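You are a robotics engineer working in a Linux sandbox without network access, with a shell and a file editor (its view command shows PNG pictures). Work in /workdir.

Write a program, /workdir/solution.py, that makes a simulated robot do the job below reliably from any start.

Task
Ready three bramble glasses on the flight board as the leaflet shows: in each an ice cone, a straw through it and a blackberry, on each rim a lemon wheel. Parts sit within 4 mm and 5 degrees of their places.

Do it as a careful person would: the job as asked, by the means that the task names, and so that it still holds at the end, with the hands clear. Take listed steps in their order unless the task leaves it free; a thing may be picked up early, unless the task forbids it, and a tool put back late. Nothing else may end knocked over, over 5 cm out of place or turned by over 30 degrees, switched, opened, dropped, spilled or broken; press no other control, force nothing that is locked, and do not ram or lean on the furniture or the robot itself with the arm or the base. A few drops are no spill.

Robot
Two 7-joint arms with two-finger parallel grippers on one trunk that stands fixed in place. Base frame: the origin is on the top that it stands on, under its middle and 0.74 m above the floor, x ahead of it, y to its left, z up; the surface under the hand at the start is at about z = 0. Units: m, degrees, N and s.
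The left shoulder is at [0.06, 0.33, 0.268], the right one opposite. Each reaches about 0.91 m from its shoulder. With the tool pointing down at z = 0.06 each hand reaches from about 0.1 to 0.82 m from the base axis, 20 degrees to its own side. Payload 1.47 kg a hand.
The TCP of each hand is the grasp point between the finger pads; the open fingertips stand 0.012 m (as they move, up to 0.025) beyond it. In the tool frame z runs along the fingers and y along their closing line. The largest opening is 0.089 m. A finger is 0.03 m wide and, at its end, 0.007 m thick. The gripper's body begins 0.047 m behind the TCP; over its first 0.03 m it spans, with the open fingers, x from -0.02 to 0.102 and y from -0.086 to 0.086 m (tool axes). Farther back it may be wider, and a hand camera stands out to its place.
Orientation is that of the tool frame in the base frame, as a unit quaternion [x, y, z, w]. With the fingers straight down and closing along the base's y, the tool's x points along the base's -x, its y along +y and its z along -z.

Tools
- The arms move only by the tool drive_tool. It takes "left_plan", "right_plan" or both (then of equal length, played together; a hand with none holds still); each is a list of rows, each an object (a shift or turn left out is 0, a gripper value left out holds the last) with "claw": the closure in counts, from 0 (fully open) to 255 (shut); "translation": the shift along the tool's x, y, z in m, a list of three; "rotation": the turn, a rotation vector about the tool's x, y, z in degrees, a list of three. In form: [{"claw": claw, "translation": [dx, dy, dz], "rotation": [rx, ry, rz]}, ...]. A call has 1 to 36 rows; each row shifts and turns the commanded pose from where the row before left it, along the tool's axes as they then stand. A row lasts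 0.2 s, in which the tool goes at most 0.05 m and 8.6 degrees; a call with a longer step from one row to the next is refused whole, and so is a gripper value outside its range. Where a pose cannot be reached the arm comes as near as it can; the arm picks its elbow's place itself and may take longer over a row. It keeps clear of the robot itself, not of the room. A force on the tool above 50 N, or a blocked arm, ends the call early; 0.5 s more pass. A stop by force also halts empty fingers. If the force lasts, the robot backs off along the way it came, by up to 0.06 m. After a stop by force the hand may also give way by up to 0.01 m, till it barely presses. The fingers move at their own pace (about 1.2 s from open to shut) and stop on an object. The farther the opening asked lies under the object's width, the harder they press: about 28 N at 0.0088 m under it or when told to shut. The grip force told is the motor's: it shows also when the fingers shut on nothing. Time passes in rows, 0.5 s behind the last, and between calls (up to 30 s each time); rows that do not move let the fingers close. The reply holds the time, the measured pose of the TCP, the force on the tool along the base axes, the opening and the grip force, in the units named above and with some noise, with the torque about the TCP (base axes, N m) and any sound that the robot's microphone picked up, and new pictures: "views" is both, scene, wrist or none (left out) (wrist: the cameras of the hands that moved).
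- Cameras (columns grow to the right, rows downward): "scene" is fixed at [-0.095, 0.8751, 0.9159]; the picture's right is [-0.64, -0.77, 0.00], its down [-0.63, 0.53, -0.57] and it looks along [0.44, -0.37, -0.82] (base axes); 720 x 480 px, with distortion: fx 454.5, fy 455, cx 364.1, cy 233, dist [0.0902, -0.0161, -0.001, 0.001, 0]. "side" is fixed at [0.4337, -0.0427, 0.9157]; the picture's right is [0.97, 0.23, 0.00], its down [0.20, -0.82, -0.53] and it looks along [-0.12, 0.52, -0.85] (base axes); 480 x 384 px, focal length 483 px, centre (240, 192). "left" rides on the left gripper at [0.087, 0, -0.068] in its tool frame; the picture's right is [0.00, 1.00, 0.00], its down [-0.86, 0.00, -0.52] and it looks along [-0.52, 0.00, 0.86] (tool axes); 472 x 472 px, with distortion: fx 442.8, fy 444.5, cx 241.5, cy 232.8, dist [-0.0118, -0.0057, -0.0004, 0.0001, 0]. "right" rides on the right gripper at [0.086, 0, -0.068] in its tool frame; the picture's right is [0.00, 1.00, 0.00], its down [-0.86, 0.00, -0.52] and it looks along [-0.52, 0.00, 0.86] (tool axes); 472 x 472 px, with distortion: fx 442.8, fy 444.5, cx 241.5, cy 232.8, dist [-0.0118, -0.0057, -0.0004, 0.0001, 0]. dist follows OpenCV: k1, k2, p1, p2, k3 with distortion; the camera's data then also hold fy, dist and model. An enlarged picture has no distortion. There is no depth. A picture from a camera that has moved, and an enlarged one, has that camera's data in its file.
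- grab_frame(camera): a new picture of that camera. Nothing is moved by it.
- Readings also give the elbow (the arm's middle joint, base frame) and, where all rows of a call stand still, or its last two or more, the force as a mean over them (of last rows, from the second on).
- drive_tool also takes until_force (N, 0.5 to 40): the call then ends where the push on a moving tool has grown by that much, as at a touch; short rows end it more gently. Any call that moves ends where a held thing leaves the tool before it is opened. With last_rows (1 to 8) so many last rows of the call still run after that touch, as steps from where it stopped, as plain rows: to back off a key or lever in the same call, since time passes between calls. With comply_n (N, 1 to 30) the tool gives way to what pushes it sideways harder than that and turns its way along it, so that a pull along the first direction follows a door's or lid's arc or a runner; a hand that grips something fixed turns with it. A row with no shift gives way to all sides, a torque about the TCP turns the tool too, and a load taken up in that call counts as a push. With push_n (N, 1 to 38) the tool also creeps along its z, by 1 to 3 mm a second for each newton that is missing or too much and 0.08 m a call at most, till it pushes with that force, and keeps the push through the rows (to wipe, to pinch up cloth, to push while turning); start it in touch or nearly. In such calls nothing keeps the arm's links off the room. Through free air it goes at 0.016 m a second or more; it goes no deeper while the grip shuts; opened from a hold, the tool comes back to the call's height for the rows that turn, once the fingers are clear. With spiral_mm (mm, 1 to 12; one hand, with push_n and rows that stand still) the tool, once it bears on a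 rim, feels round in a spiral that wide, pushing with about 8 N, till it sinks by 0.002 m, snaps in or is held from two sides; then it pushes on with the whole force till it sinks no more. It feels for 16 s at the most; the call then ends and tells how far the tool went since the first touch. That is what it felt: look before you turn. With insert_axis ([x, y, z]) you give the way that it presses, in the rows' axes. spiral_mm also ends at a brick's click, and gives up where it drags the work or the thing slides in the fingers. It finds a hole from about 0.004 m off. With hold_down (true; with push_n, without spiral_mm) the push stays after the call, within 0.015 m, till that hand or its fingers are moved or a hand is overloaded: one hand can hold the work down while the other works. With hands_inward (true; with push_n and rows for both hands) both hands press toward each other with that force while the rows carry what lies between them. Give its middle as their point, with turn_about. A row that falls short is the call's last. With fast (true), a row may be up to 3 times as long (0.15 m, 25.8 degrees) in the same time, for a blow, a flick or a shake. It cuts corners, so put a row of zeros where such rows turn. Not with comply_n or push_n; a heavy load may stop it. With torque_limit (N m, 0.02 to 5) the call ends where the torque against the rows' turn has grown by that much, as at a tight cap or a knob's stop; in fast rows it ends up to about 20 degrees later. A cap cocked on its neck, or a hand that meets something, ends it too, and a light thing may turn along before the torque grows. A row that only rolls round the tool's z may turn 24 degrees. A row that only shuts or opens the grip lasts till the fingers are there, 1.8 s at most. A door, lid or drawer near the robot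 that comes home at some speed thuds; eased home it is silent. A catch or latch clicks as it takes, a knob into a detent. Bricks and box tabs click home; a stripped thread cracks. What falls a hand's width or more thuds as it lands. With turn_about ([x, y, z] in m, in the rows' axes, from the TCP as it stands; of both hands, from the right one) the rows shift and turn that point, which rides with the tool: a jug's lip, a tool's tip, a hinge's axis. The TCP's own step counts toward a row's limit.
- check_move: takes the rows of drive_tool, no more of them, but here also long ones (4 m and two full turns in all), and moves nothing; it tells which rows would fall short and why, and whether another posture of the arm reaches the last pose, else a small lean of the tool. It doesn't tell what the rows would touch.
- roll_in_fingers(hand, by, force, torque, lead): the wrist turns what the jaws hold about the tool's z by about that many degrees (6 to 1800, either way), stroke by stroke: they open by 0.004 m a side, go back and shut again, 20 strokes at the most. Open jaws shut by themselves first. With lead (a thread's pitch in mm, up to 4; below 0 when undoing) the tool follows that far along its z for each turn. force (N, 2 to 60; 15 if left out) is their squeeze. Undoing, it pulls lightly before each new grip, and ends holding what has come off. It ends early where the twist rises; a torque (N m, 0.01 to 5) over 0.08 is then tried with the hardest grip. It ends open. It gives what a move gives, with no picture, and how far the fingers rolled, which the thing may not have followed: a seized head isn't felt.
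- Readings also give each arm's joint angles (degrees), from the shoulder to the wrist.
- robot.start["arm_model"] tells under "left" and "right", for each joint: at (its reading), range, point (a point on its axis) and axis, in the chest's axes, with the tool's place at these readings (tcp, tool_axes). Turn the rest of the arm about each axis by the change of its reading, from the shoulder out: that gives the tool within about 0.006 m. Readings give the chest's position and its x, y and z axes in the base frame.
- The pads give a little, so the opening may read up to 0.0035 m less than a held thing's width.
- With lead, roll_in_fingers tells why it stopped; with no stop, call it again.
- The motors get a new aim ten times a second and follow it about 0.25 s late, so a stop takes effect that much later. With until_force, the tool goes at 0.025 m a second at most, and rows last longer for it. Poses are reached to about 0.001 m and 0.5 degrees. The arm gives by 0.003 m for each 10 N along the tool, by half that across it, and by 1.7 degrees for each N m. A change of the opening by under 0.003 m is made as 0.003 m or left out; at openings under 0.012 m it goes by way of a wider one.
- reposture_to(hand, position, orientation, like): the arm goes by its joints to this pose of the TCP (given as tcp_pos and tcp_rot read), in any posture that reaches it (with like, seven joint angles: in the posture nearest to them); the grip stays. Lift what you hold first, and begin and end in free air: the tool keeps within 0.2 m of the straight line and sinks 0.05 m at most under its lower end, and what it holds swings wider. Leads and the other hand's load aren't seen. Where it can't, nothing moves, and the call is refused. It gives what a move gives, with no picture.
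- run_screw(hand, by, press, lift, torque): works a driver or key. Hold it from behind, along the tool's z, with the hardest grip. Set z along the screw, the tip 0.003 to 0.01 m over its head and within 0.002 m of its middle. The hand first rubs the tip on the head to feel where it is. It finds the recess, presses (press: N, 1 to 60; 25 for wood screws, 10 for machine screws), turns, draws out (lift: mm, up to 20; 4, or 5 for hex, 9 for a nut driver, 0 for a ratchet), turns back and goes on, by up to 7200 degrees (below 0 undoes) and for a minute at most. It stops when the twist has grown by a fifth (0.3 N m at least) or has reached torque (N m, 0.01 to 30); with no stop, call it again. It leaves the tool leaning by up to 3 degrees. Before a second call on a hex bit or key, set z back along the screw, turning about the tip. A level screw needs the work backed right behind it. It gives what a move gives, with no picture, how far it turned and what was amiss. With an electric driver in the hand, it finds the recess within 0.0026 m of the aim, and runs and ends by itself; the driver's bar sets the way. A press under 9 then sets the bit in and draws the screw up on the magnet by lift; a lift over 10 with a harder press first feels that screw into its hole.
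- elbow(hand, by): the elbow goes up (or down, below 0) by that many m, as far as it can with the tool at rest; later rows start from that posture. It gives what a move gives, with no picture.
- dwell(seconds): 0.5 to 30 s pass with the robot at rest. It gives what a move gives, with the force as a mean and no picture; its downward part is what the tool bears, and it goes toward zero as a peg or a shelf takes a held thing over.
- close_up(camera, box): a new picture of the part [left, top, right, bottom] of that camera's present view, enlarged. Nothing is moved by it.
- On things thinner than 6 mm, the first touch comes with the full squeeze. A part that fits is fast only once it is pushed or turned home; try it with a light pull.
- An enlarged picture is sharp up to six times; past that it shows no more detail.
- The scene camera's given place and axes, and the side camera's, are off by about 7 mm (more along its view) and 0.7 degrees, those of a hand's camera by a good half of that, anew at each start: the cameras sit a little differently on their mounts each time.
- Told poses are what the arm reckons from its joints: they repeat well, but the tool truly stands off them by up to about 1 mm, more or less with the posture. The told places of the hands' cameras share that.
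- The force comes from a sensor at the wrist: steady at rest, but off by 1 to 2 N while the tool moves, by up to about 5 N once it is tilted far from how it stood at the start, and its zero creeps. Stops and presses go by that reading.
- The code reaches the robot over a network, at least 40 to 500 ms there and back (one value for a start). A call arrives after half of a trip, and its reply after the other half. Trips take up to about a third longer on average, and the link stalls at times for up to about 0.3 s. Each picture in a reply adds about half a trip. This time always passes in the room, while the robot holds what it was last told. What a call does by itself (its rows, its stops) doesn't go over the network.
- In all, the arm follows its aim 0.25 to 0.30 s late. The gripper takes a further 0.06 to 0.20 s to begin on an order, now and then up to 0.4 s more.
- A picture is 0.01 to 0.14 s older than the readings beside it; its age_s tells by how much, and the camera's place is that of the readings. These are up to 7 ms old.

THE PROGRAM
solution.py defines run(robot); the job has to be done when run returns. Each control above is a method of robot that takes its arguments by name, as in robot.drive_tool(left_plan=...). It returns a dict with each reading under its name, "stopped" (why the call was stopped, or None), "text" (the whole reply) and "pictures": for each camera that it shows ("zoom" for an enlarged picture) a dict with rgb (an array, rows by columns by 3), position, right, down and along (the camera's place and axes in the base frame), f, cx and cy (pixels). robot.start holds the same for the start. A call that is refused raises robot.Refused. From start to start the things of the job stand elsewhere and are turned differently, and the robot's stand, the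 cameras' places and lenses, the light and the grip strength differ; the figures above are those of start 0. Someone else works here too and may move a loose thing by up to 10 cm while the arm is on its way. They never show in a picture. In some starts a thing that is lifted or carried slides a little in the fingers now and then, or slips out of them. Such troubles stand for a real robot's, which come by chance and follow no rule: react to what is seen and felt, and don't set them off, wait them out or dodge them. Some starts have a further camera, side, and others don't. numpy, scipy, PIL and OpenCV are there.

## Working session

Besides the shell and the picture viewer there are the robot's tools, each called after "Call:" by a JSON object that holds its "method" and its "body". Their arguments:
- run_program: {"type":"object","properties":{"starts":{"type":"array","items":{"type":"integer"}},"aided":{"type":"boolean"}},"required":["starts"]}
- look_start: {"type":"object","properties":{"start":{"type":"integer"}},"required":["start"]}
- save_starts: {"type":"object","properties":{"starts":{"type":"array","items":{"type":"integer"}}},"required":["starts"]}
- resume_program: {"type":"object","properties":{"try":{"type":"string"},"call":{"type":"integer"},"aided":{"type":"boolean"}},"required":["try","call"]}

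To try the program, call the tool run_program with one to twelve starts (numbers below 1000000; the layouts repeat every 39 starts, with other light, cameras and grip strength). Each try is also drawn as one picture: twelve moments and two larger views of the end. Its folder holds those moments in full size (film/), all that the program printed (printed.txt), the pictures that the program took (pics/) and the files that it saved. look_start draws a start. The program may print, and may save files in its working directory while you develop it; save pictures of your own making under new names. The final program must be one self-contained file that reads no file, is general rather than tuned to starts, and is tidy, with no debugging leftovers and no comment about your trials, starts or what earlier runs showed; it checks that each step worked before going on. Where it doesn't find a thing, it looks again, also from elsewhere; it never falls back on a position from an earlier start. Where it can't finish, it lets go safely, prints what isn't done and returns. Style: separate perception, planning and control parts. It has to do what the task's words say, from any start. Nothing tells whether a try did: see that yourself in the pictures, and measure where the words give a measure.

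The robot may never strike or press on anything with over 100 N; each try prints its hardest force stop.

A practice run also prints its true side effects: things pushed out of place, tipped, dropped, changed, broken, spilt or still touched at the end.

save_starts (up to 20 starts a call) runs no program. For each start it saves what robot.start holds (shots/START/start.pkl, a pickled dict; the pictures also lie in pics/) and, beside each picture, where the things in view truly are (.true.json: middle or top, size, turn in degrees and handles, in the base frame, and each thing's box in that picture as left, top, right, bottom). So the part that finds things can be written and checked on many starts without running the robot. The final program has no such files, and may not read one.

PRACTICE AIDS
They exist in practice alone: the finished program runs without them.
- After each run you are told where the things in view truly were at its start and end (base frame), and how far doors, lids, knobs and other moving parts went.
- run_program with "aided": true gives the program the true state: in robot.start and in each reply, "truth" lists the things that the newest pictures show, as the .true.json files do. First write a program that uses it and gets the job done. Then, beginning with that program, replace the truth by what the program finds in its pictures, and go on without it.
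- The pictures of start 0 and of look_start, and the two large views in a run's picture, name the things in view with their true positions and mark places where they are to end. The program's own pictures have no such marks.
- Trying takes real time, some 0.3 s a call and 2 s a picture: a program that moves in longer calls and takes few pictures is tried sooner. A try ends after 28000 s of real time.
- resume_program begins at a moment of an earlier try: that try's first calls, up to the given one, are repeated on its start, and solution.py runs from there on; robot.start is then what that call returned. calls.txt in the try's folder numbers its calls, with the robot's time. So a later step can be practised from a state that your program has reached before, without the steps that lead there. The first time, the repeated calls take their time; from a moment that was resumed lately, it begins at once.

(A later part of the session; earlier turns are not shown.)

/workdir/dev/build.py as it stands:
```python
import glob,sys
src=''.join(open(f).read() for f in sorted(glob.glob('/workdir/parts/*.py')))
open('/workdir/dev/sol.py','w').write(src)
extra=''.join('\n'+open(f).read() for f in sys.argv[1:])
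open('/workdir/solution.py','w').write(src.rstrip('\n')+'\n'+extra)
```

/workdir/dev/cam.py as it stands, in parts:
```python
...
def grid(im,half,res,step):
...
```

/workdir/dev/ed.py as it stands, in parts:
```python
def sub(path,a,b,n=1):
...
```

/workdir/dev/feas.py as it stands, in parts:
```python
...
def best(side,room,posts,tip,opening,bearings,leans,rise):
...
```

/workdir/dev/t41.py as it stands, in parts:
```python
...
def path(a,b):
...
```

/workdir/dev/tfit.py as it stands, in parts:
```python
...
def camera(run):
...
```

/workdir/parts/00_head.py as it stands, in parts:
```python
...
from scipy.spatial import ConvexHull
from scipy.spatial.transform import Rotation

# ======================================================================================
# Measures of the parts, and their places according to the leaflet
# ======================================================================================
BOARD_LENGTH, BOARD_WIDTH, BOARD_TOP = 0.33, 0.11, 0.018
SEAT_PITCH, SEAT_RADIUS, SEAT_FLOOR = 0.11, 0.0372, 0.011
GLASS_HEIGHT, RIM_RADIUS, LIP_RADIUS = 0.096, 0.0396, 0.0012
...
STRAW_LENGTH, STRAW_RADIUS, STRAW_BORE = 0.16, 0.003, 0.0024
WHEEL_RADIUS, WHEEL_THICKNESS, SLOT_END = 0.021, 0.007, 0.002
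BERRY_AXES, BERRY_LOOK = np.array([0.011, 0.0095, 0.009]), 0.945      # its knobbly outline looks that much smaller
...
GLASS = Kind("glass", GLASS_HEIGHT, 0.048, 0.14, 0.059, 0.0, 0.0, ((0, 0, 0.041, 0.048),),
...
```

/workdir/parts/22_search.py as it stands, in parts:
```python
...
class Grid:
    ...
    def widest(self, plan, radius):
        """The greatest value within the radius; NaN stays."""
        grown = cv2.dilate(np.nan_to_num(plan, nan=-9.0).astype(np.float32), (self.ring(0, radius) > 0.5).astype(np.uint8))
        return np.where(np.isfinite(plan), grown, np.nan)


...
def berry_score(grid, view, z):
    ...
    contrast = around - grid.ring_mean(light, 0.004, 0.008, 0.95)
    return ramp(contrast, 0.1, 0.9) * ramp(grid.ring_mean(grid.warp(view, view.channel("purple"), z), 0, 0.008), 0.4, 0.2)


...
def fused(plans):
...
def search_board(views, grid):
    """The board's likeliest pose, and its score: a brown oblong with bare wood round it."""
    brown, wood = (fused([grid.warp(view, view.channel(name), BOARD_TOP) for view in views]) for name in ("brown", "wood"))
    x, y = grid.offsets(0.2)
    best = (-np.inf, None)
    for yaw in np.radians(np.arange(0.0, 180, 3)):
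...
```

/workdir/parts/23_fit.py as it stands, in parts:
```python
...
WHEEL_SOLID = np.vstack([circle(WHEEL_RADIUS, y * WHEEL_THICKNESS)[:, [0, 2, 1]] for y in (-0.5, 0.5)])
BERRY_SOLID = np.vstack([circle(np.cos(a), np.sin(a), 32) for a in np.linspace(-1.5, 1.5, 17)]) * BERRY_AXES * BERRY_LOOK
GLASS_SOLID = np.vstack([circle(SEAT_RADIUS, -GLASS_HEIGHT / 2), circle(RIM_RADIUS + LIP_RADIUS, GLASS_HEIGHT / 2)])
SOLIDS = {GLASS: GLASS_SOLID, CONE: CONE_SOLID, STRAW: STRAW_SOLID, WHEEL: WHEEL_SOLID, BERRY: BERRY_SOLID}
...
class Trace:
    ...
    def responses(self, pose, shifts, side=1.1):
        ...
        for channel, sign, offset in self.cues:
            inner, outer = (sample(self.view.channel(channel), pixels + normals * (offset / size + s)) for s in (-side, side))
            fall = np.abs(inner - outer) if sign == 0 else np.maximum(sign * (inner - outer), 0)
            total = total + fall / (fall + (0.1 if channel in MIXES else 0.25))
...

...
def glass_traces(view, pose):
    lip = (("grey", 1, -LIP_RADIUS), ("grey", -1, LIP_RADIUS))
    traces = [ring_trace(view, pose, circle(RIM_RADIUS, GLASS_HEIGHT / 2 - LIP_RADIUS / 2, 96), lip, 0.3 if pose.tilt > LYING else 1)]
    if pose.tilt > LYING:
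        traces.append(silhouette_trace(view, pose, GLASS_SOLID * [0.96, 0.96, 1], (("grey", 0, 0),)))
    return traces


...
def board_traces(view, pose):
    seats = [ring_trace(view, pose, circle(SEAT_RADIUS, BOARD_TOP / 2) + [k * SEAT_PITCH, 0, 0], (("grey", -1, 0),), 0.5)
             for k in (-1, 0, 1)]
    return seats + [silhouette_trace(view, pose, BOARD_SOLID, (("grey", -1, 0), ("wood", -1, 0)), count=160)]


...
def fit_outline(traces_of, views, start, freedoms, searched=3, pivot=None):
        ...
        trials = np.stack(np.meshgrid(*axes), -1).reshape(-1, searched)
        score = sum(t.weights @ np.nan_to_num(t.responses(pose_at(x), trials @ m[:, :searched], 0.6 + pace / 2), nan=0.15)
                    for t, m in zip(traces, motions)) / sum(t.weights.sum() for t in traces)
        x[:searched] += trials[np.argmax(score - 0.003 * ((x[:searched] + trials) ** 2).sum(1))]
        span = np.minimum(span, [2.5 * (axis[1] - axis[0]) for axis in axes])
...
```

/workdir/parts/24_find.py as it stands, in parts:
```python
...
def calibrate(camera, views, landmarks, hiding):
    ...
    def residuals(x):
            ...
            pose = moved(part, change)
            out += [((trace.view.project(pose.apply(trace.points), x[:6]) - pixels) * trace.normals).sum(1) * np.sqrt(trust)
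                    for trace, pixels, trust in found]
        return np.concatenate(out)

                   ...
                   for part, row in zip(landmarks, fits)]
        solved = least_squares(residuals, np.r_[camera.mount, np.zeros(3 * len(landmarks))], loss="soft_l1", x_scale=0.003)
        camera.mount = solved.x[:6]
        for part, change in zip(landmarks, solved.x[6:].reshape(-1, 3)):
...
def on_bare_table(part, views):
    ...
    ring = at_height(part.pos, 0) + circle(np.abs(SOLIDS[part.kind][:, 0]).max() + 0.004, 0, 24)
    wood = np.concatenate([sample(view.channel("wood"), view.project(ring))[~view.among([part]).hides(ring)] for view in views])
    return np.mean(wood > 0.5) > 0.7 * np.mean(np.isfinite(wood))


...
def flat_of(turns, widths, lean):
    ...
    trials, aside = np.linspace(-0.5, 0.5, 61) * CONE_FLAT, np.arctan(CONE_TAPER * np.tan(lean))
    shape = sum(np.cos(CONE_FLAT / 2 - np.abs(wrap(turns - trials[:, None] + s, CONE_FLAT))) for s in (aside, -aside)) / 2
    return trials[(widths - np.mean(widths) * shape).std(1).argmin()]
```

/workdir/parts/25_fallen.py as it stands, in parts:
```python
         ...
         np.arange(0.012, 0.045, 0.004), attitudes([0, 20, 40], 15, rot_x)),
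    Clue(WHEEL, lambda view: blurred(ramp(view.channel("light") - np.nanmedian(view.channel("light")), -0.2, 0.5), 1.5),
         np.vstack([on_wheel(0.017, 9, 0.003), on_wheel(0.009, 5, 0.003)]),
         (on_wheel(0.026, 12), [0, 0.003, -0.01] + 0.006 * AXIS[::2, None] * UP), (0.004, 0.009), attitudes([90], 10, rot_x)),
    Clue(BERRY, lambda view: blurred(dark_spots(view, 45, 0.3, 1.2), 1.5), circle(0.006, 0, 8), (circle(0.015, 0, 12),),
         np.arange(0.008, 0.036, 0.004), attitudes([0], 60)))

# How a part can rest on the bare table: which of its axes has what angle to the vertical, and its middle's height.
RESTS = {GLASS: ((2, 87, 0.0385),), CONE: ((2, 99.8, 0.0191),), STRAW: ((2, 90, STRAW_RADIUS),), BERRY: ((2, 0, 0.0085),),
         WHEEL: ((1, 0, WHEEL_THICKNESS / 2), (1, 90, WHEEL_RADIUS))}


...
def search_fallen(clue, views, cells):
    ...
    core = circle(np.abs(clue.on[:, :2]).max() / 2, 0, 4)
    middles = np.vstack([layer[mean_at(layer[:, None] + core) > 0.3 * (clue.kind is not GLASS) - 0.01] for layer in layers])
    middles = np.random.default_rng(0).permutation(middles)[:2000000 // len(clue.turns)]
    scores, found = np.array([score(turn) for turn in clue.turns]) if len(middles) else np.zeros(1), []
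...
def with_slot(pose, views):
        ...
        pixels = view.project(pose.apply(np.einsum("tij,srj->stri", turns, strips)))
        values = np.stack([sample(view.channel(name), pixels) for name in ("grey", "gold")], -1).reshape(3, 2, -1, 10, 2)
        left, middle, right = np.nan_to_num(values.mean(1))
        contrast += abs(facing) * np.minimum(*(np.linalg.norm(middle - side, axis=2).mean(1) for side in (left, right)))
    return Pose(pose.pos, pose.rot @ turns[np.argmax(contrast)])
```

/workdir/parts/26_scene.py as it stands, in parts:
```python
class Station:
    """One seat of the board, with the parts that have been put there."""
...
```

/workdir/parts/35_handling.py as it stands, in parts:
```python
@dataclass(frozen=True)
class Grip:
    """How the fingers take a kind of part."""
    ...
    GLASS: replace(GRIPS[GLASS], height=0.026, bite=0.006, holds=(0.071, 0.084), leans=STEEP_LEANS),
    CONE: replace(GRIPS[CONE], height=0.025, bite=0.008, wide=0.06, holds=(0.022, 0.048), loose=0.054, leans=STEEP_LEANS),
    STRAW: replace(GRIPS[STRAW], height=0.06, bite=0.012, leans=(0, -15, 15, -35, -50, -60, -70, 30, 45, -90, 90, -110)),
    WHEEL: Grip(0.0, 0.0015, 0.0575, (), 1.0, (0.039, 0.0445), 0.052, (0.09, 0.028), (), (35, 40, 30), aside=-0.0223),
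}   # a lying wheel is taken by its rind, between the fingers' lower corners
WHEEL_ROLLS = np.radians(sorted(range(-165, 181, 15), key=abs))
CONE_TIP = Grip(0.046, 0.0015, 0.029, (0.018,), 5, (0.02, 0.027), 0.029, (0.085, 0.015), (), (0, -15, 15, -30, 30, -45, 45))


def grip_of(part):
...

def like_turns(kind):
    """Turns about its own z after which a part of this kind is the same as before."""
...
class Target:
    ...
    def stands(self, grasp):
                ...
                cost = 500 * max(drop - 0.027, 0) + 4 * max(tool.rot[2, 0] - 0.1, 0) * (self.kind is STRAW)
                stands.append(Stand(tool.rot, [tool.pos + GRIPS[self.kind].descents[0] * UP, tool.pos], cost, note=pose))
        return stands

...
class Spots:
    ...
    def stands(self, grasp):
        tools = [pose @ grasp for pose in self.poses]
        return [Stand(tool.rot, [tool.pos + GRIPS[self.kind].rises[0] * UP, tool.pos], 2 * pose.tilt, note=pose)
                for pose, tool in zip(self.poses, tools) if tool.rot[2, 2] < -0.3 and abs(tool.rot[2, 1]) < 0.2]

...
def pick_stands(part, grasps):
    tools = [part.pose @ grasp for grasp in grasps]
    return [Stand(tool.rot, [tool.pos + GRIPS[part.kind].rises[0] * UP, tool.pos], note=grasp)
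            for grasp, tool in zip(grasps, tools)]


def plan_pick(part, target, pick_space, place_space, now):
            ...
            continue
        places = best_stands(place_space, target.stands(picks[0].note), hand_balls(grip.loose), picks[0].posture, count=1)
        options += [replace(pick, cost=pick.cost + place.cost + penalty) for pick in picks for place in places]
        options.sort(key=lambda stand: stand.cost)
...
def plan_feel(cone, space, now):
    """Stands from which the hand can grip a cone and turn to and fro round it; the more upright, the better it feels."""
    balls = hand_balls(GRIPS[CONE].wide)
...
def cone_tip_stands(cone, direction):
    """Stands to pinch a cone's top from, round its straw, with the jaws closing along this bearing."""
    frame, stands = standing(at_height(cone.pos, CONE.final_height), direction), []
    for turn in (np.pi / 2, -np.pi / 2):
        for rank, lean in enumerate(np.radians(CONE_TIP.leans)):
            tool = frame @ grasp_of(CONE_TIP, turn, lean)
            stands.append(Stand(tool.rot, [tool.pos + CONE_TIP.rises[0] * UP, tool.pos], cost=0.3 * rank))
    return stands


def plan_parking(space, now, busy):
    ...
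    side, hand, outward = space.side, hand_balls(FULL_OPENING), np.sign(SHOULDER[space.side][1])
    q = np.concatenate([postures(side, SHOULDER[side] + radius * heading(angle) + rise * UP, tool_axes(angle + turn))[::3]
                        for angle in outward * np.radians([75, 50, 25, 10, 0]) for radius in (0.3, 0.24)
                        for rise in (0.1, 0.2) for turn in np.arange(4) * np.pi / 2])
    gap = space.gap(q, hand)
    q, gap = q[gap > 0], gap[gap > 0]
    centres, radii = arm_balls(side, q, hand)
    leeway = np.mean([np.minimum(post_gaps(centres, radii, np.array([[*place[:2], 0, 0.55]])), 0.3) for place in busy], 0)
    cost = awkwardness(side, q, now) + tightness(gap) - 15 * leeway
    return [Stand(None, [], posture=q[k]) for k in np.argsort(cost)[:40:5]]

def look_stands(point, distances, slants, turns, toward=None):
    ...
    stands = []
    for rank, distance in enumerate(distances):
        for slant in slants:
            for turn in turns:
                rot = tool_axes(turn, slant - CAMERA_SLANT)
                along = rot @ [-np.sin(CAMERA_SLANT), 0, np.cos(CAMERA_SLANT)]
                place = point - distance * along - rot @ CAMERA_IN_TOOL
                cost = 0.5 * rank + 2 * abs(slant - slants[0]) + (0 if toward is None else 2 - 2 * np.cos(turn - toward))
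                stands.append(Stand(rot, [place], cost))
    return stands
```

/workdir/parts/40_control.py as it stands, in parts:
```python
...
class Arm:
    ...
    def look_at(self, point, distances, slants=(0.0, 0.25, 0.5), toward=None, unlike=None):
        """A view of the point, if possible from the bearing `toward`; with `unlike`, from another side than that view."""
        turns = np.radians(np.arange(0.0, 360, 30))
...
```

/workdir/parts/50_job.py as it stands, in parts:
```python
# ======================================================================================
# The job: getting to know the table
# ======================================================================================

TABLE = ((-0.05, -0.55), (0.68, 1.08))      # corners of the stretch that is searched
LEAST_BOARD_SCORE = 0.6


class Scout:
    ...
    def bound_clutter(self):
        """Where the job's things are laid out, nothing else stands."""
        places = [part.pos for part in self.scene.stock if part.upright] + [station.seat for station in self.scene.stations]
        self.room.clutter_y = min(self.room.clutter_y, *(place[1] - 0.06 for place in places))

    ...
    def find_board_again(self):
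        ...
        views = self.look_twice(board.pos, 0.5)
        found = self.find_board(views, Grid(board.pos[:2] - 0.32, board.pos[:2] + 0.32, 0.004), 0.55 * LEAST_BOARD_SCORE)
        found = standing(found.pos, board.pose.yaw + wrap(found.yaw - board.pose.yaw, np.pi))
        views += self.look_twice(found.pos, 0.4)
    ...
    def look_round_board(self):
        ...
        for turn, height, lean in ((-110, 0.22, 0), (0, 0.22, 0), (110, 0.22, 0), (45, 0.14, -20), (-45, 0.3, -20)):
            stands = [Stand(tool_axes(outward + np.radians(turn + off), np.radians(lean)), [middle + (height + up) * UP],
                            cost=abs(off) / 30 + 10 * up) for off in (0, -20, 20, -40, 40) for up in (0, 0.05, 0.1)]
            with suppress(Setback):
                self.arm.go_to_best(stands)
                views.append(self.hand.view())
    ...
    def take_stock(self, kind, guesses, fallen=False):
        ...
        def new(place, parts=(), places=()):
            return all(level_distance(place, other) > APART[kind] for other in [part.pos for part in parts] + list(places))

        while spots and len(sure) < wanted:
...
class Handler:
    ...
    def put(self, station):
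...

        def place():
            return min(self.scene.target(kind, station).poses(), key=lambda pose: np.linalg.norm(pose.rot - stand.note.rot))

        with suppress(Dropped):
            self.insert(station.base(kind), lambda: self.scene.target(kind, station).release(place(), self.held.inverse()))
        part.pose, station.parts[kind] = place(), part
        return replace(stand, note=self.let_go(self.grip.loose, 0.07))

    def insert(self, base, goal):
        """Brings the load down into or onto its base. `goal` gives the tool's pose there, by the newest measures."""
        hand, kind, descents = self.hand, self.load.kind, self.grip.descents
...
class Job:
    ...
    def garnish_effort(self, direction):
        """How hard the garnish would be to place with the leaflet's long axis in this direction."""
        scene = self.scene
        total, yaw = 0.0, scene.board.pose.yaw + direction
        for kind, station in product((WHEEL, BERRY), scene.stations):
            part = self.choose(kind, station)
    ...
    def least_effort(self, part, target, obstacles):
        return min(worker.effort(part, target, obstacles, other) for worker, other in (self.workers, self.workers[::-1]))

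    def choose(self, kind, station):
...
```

```bash
cd /workdir && cat dev/ed.py && cat > /tmp/tidy1.py <<'E'
import sys; sys.path.insert(0,'/workdir/dev')
from ed import *
P='parts/'
sub(P+'00_head.py','WHEEL_RADIUS, WHEEL_THICKNESS, SLOT_END = 0.021, 0.007, 0.002','WHEEL_RADIUS, WHEEL_THICKNESS = 0.021, 0.007')
f=P+'22_search.py'
sub(f,'''        grown = cv2.dilate(np.nan_to_num(plan, nan=-9.0).astype(np.float32), (self.ring(0, radius) > 0.5).astype(np.uint8))
''','''        disc = (self.ring(0, radius) > 0.5).astype(np.uint8)
        grown = cv2.dilate(np.nan_to_num(plan, nan=-9.0).astype(np.float32), disc)
''')
sub(f,'''    return ramp(contrast, 0.1, 0.9) * ramp(grid.ring_mean(grid.warp(view, view.channel("purple"), z), 0, 0.008), 0.4, 0.2)
''','''    purple = grid.ring_mean(grid.warp(view, view.channel("purple"), z), 0, 0.008)
    return ramp(contrast, 0.1, 0.9) * ramp(purple, 0.4, 0.2)
''')
sub(f,'''    brown, wood = (fused([grid.warp(view, view.channel(name), BOARD_TOP) for view in views]) for name in ("brown", "wood"))
''','''    brown, wood = (fused([grid.warp(view, view.channel(name), BOARD_TOP) for view in views])
                   for name in ("brown", "wood"))
''')
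f=P+'23_fit.py'
sub(f,'''BERRY_SOLID = np.vstack([circle(np.cos(a), np.sin(a), 32) for a in np.linspace(-1.5, 1.5, 17)]) * BERRY_AXES * BERRY_LOOK
''','''SPHERE = np.vstack([circle(np.cos(latitude), np.sin(latitude), 32) for latitude in np.linspace(-1.5, 1.5, 17)])
BERRY_SOLID = SPHERE * BERRY_AXES * BERRY_LOOK
''')
sub(f,'''            inner, outer = (sample(self.view.channel(channel), pixels + normals * (offset / size + s)) for s in (-side, side))
''','''            image = self.view.channel(channel)
            inner, outer = (sample(image, pixels + normals * (offset / size + s)) for s in (-side, side))
''')
sub(f,'''    traces = [ring_trace(view, pose, circle(RIM_RADIUS, GLASS_HEIGHT / 2 - LIP_RADIUS / 2, 96), lip, 0.3 if pose.tilt > LYING else 1)]
    if pose.tilt > LYING:
        traces.append(silhouette_trace(view, pose, GLASS_SOLID * [0.96, 0.96, 1], (("grey", 0, 0),)))
    return traces
''','''    rim = circle(RIM_RADIUS, GLASS_HEIGHT / 2 - LIP_RADIUS / 2, 96)
    if pose.tilt > LYING:
        return [ring_trace(view, pose, rim, lip, 0.3),
                silhouette_trace(view, pose, GLASS_SOLID * [0.96, 0.96, 1], (("grey", 0, 0),))]
    return [ring_trace(view, pose, rim, lip)]
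''')
sub(f,'''    seats = [ring_trace(view, pose, circle(SEAT_RADIUS, BOARD_TOP / 2) + [k * SEAT_PITCH, 0, 0], (("grey", -1, 0),), 0.5)
             for k in (-1, 0, 1)]
''','''    seat = circle(SEAT_RADIUS, BOARD_TOP / 2)
    seats = [ring_trace(view, pose, seat + [k * SEAT_PITCH, 0, 0], (("grey", -1, 0),), 0.5) for k in (-1, 0, 1)]
''')
sub(f,'''        score = sum(t.weights @ np.nan_to_num(t.responses(pose_at(x), trials @ m[:, :searched], 0.6 + pace / 2), nan=0.15)
                    for t, m in zip(traces, motions)) / sum(t.weights.sum() for t in traces)
''','''        responses = [t.responses(pose_at(x), trials @ m[:, :searched], 0.6 + pace / 2) for t, m in zip(traces, motions)]
        score = (sum(t.weights @ np.nan_to_num(r, nan=0.15) for t, r in zip(traces, responses))
                 / sum(t.weights.sum() for t in traces))
''')
f=P+'24_find.py'
sub(f,'''            out += [((trace.view.project(pose.apply(trace.points), x[:6]) - pixels) * trace.normals).sum(1) * np.sqrt(trust)
                    for trace, pixels, trust in found]
''','''            for trace, pixels, trust in found:
                misses = trace.view.project(pose.apply(trace.points), x[:6]) - pixels
                out.append((misses * trace.normals).sum(1) * np.sqrt(trust))
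''')
sub(f,'''        solved = least_squares(residuals, np.r_[camera.mount, np.zeros(3 * len(landmarks))], loss="soft_l1", x_scale=0.003)
''','''        guess = np.r_[camera.mount, np.zeros(3 * len(landmarks))]
        solved = least_squares(residuals, guess, loss="soft_l1", x_scale=0.003)
''')
sub(f,'''    wood = np.concatenate([sample(view.channel("wood"), view.project(ring))[~view.among([part]).hides(ring)] for view in views])
''','''    wood = np.concatenate([sample(view.channel("wood"), view.project(ring))[~view.among([part]).hides(ring)]
                           for view in views])
''')
sub(f,'''    shape = sum(np.cos(CONE_FLAT / 2 - np.abs(wrap(turns - trials[:, None] + s, CONE_FLAT))) for s in (aside, -aside)) / 2
''','''    off_flat = [np.abs(wrap(turns - trials[:, None] + s, CONE_FLAT)) for s in (aside, -aside)]
    shape = np.cos(CONE_FLAT / 2 - np.array(off_flat)).mean(0)
''')
f=P+'25_fallen.py'
sub(f,'''    Clue(WHEEL, lambda view: blurred(ramp(view.channel("light") - np.nanmedian(view.channel("light")), -0.2, 0.5), 1.5),
         np.vstack([on_wheel(0.017, 9, 0.003), on_wheel(0.009, 5, 0.003)]),
         (on_wheel(0.026, 12), [0, 0.003, -0.01] + 0.006 * AXIS[::2, None] * UP), (0.004, 0.009), attitudes([90], 10, rot_x)),
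''','''    Clue(WHEEL, lambda view: blurred(ramp(view.channel("light") - np.nanmedian(view.channel("light")), -0.2, 0.5), 1.5),
         np.vstack([on_wheel(0.017, 9, 0.003), on_wheel(0.009, 5, 0.003)]),
         (on_wheel(0.026, 12), [0, 0.003, -0.01] + 0.006 * AXIS[::2, None] * UP), (0.004, 0.009),
         attitudes([90], 10, rot_x)),
''')
sub(f,'''RESTS = {GLASS: ((2, 87, 0.0385),), CONE: ((2, 99.8, 0.0191),), STRAW: ((2, 90, STRAW_RADIUS),), BERRY: ((2, 0, 0.0085),),
         WHEEL: ((1, 0, WHEEL_THICKNESS / 2), (1, 90, WHEEL_RADIUS))}
''','''RESTS = {GLASS: ((2, 87, 0.0385),), CONE: ((2, 99.8, 0.0191),), STRAW: ((2, 90, STRAW_RADIUS),),
         WHEEL: ((1, 0, WHEEL_THICKNESS / 2), (1, 90, WHEEL_RADIUS)), BERRY: ((2, 0, 0.0085),)}
''')
sub(f,'''    middles = np.vstack([layer[mean_at(layer[:, None] + core) > 0.3 * (clue.kind is not GLASS) - 0.01] for layer in layers])
''','''    least = -0.01 if clue.kind is GLASS else 0.29       # the middle of a glass shows nothing
    middles = np.vstack([layer[mean_at(layer[:, None] + core) > least] for layer in layers])
''')
sub(f,'''        values = np.stack([sample(view.channel(name), pixels) for name in ("grey", "gold")], -1).reshape(3, 2, -1, 10, 2)
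        left, middle, right = np.nan_to_num(values.mean(1))
''','''        values = np.stack([sample(view.channel(name), pixels) for name in ("grey", "gold")], -1)
        left, middle, right = np.nan_to_num(values.reshape(3, 2, -1, 10, 2).mean(1))
''')
f=P+'35_handling.py'
sub(f,'''    CONE: replace(GRIPS[CONE], height=0.025, bite=0.008, wide=0.06, holds=(0.022, 0.048), loose=0.054, leans=STEEP_LEANS),
    STRAW: replace(GRIPS[STRAW], height=0.06, bite=0.012, leans=(0, -15, 15, -35, -50, -60, -70, 30, 45, -90, 90, -110)),
''','''    CONE: replace(GRIPS[CONE], height=0.025, bite=0.008, wide=0.06, holds=(0.022, 0.048), loose=0.054,
                  leans=STEEP_LEANS),
    STRAW: replace(GRIPS[STRAW], height=0.06, bite=0.012,
                   leans=(0, -15, 15, -35, -50, -60, -70, 30, 45, -90, 90, -110)),
''')
sub(f,'''(0.085, 0.015), (), (0, -15, 15, -30, 30, -45, 45))
''','''(0.085, 0.015), (),
                (0, -15, 15, -30, 30, -45, 45))
''')
sub(f,'''                stands.append(Stand(tool.rot, [tool.pos + GRIPS[self.kind].descents[0] * UP, tool.pos], cost, note=pose))
''','''                stands.append(stand_over(tool, GRIPS[self.kind].descents[0], cost, pose))
''')
sub(f,'''        return [Stand(tool.rot, [tool.pos + GRIPS[self.kind].rises[0] * UP, tool.pos], 2 * pose.tilt, note=pose)
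''','''        return [stand_over(tool, GRIPS[self.kind].rises[0], 2 * pose.tilt, pose)
''')
sub(f,'''    tools = [part.pose @ grasp for grasp in grasps]
    return [Stand(tool.rot, [tool.pos + GRIPS[part.kind].rises[0] * UP, tool.pos], note=grasp)
            for grasp, tool in zip(grasps, tools)]
''','''    return [stand_over(part.pose @ grasp, GRIPS[part.kind].rises[0], note=grasp) for grasp in grasps]
''')
sub(f,'''    frame, stands = standing(at_height(cone.pos, CONE.final_height), direction), []
    for turn in (np.pi / 2, -np.pi / 2):
        for rank, lean in enumerate(np.radians(CONE_TIP.leans)):
            tool = frame @ grasp_of(CONE_TIP, turn, lean)
            stands.append(Stand(tool.rot, [tool.pos + CONE_TIP.rises[0] * UP, tool.pos], cost=0.3 * rank))
    return stands
''','''    frame = standing(at_height(cone.pos, CONE.final_height), direction)
    return [stand_over(frame @ grasp_of(CONE_TIP, turn, lean), CONE_TIP.rises[0], 0.3 * rank)
            for turn in (np.pi / 2, -np.pi / 2) for rank, lean in enumerate(np.radians(CONE_TIP.leans))]
''')
sub(f,'''def like_turns(kind):''','''def stand_over(tool, rise, cost=0.0, note=None):
    """The stand from which the tool comes straight down to this pose."""
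    return Stand(tool.rot, [tool.pos + rise * UP, tool.pos], cost, note=note)


def like_turns(kind):''')
sub(f,'''        places = best_stands(place_space, target.stands(picks[0].note), hand_balls(grip.loose), picks[0].posture, count=1)
''','''        places = best_stands(place_space, target.stands(picks[0].note), hand_balls(grip.loose), picks[0].posture, 1)
''')
sub(f,'''    """Stands from which the hand can grip a cone and turn to and fro round it; the more upright, the better it feels."""''',
'''    """Stands from which the hand can grip a cone and turn to and fro round it; upright fingers feel it best."""''')
sub(f,'''    q = np.concatenate([postures(side, SHOULDER[side] + radius * heading(angle) + rise * UP, tool_axes(angle + turn))[::3]
                        for angle in outward * np.radians([75, 50, 25, 10, 0]) for radius in (0.3, 0.24)
                        for rise in (0.1, 0.2) for turn in np.arange(4) * np.pi / 2])
''','''    tools = [Pose(SHOULDER[side] + radius * heading(angle) + rise * UP, tool_axes(angle + turn))
             for angle in outward * np.radians([75, 50, 25, 10, 0]) for radius in (0.3, 0.24)
             for rise in (0.1, 0.2) for turn in np.arange(4) * np.pi / 2]
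    q = np.concatenate([postures(side, tool.pos, tool.rot)[::3] for tool in tools])
''')
sub(f,'''    leeway = np.mean([np.minimum(post_gaps(centres, radii, np.array([[*place[:2], 0, 0.55]])), 0.3) for place in busy], 0)
''','''    leeway = np.mean([np.minimum(post_gaps(centres, radii, np.array([[*place[:2], 0, 0.55]])), 0.3)
                      for place in busy], 0)
''')
sub(f,'''    for rank, distance in enumerate(distances):
        for slant in slants:
            for turn in turns:
                rot = tool_axes(turn, slant - CAMERA_SLANT)
                along = rot @ [-np.sin(CAMERA_SLANT), 0, np.cos(CAMERA_SLANT)]
                place = point - distance * along - rot @ CAMERA_IN_TOOL
                cost = 0.5 * rank + 2 * abs(slant - slants[0]) + (0 if toward is None else 2 - 2 * np.cos(turn - toward))
                stands.append(Stand(rot, [place], cost))
''','''    for (rank, distance), slant, turn in product(enumerate(distances), slants, turns):
        rot = tool_axes(turn, slant - CAMERA_SLANT)
        along = rot @ [-np.sin(CAMERA_SLANT), 0, np.cos(CAMERA_SLANT)]
        cost = 0.5 * rank + 2 * abs(slant - slants[0]) + (0 if toward is None else 2 - 2 * np.cos(turn - toward))
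        stands.append(Stand(rot, [point - distance * along - rot @ CAMERA_IN_TOOL], cost))
''')
sub(f,'''@dataclass(frozen=True)
class Grip:''','''# ======================================================================================
# Planning: how the parts are gripped, where they are let go, and where the camera stands
# ======================================================================================

@dataclass(frozen=True)
class Grip:''')
sub(P+'26_scene.py','''class Station:''','''

# ======================================================================================
# Perception: what is believed about the scene
# ======================================================================================

class Station:''')
sub(P+'40_control.py','''        """A view of the point, if possible from the bearing `toward`; with `unlike`, from another side than that view."""''',
'''        """A view of the point, if possible from the bearing `toward`, and from another side than the view `unlike`."""''')
f=P+'50_job.py'
sub(f,'''        places = [part.pos for part in self.scene.stock if part.upright] + [station.seat for station in self.scene.stations]
''','''        scene = self.scene
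        places = [part.pos for part in scene.stock if part.upright] + [station.seat for station in scene.stations]
''')
sub(f,'''        found = self.find_board(views, Grid(board.pos[:2] - 0.32, board.pos[:2] + 0.32, 0.004), 0.55 * LEAST_BOARD_SCORE)
''','''        nearby = Grid(board.pos[:2] - 0.32, board.pos[:2] + 0.32, 0.004)
        found = self.find_board(views, nearby, 0.55 * LEAST_BOARD_SCORE)
''')
sub(f,'''            stands = [Stand(tool_axes(outward + np.radians(turn + off), np.radians(lean)), [middle + (height + up) * UP],
                            cost=abs(off) / 30 + 10 * up) for off in (0, -20, 20, -40, 40) for up in (0, 0.05, 0.1)]
''','''            stands = [Stand(tool_axes(outward + np.radians(turn + off), np.radians(lean)),
                            [middle + (height + up) * UP], cost=abs(off) / 30 + 10 * up)
                      for off in (0, -20, 20, -40, 40) for up in (0, 0.05, 0.1)]
''')
sub(f,'''            return all(level_distance(place, other) > APART[kind] for other in [part.pos for part in parts] + list(places))
''','''            others = [part.pos for part in parts] + list(places)
            return all(level_distance(place, other) > APART[kind] for other in others)
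''')
sub(f,'''        def place():
            return min(self.scene.target(kind, station).poses(), key=lambda pose: np.linalg.norm(pose.rot - stand.note.rot))

        with suppress(Dropped):
            self.insert(station.base(kind), lambda: self.scene.target(kind, station).release(place(), self.held.inverse()))
''','''        def place():
            poses = self.scene.target(kind, station).poses()
            return min(poses, key=lambda pose: np.linalg.norm(pose.rot - stand.note.rot))

        def goal():
            return self.scene.target(kind, station).release(place(), self.held.inverse())

        with suppress(Dropped):
            self.insert(station.base(kind), goal)
''')
sub(f,'''        return min(worker.effort(part, target, obstacles, other) for worker, other in (self.workers, self.workers[::-1]))
''','''        pairs = self.workers, self.workers[::-1]
        return min(worker.effort(part, target, obstacles, other) for worker, other in pairs)
''')
E
python3 /tmp/tidy1.py && python3 dev/build.py && awk 'length>120{print FNR": "$0}' solution.py; python3 -c "
import ast;src=open('/workdir/solution.py').read();ast.parse(src)
import re
print([ (src[:m.start()].count(chr(10))+1, len(m.group(0))-1) for m in re.finditer(r'\n+(?=# =====.*\n# [A-Z])',src)])
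print(re.findall(r'\n{4,}',src))
"; python3 -c "import sys; sys.path.insert(0,'/workdir/dev'); import sol; print('ok')"
```

```text
def sub(path,a,b,n=1):
    path='/workdir/'+path; s=open(path).read(); assert s.count(a)>=1,(path,a); open(path,'w').write(s.replace(a,b,n))
def between(path,a,b,new):
    path='/workdir/'+path; s=open(path).read(); i=s.index(a); j=s.index(b,i+1) if b else len(s); open(path,'w').write(s[:i]+new+s[j:])
[(18, 1), (72, 1), (204, 2), (341, 2), (474, 2), (743, 2), (898, 2), (1030, 2), (1154, 2), (1519, 2), (1748, 2), (2066, 2), (2273, 2), (2543, 2)]
[]
ok
```

```bash
cd /workdir && printf '\n' >> /dev/null; tail -c 200 parts/00_head.py | cat -A | tail -3; head -3 parts/10_geometry.py; grep -n "^# [A-Z]" solution.py; cat dev/l.sh; cat dev/t45.py
```

```text
KINDS = (GLASS, CONE, STRAW, WHEEL, BERRY)      # in the leaflet's order$
RESTS_ON = {GLASS: (), CONE: (GLASS,), STRAW: (GLASS, CONE), WHEEL: (GLASS,), BERRY: (GLASS, CONE)}$
$
# ======================================================================================
# Geometry
# ======================================================================================
21:# Measures of the parts, and their places according to the leaflet
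75:# Geometry
208:# Perception: pictures
345:# Perception: searching the table
478:# Perception: fitting outlines
747:# Perception: the camera's errors, the room and the parts
902:# Perception: parts that have fallen
958:# How a part can rest on the bare table: which of its axes has what angle to the vertical, and its middle's height.
1034:# Perception: what is believed about the scene
1158:# Planning: the arm's kinematics, its clearance, postures and routes
1178:# Balls that cover the right arm's links: link, centre in the link's frame, radius.
1523:# Planning: how the parts are gripped, where they are let go, and where the camera stands
1752:# Control: one arm with its gripper and camera
2070:# The job: getting to know the table
2277:# The job: taking a part and putting it in its place
2547:# The job: its steps, their checks, and what is done after a setback
#!/bin/bash
# notable events only
for d in "$@"; do for r in /workdir/runs/$d*; do echo "## $(basename $r)"; python3 - $r/log.txt <<'P'
import sys,re
out=''; cur=''; ev=[]
def flush():
    global out,ev
    if ev: out+='\n'+cur+' '+' '.join(ev[:7])+(' ...%d more'%(len(ev)-7) if len(ev)>7 else '')
    ev=[]
worst={}; last=''
for l in open(sys.argv[1]):
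    n,l=l[:5].strip(),re.sub(r'\s+',' ',l[5:].strip()).replace('[ ','[').replace(' ]',']')
    if l.startswith('=='): flush(); cur=n+' '+re.sub(r' t=.*','',l[3:])+':'; mis=0
    elif l.startswith('FINAL'):
        flush()
        v=[[float(x) for x in m.split()] for m in re.findall(r'\[([^\]]*)\]',l)]
        bad=len(v)<3 or any(sum(x*x for x in a)**.5>3.2 for a in v) or ('berry' not in l and any(abs(int(x))>4 for m in re.findall(r'\] (\d+)/?(-?\d+)?',l) for x in m if x))
        if bad: out+='\n'+l
    elif l.startswith('end'): flush(); out+='\n'+l
    elif l.startswith('MISFIT'):
        mis+=1
        if mis>3 and "review" not in cur or 'UNSEEN' in l: ev.append('redo'+re.sub(r'MISFIT [a-z ]+','',l))
    elif re.match(r'SETBACK in (bring|check|insert|set_down|search)|SETDOWN|EXAMINED|!!|DROP|.*Error|UNDONE|board again|TRUE',l):
        if l!=last or True: ev.append('<'+n+' '+l.replace('SETBACK in ','').replace('Setback ','').replace('Missing ','').replace(' was not found',' n/f')[:110 if l.startswith('TRUE') else 60]+'>')
        last=l
flush()
print(out.strip('\n'))
P
done; done
import re,glob,sys,pickle,numpy as np
rows={}
for r in sorted(sum([glob.glob('/workdir/runs/%s*'%a) for a in sys.argv[1:]],[])):
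    try: L=[l for l in open(r+'/log.txt') if 'FINAL' in l]; e=pickle.load(open(r+'/end.pkl','rb'))
    except Exception: continue
    b=e['board'][1]+e['direction']+np.radians(241.5); R=np.array([[np.cos(b),np.sin(b),0],[-np.sin(b),np.cos(b),0],[0,0,1]])
    V={}
    for l in L:
        k=l[11:23].strip(); v=np.array([[float(x) for x in m.split()] for m in re.findall(r'\[([^\]]*)\]',l)])
        if v.shape==(3,3): V[k]=v@R.T
    for k in V: rows.setdefault(k,[]).append(V[k]); rows.setdefault(k+' rel glass',[]).append(V[k]-V['glass'])
np.set_printoptions(precision=1,suppress=True)
for k,v in rows.items():
    v=np.vstack(v); v=v[np.linalg.norm(v,axis=1)<12]; print(k.ljust(22),len(v),'mean',v.mean(0),'sd',v.std(0),'worst',np.sort(np.linalg.norm(v,axis=1))[-3:])
```

```bash
cd /workdir && printf '\n' >> parts/00_head.py && python3 - <<'E'
import sys; sys.path.insert(0,'/workdir/dev')
from ed import *
sub('parts/00_head.py','import Rotation\n\n#','import Rotation\n\n\n#')
E
python3 dev/build.py dev/debug.py
```

```text
(no output)
```

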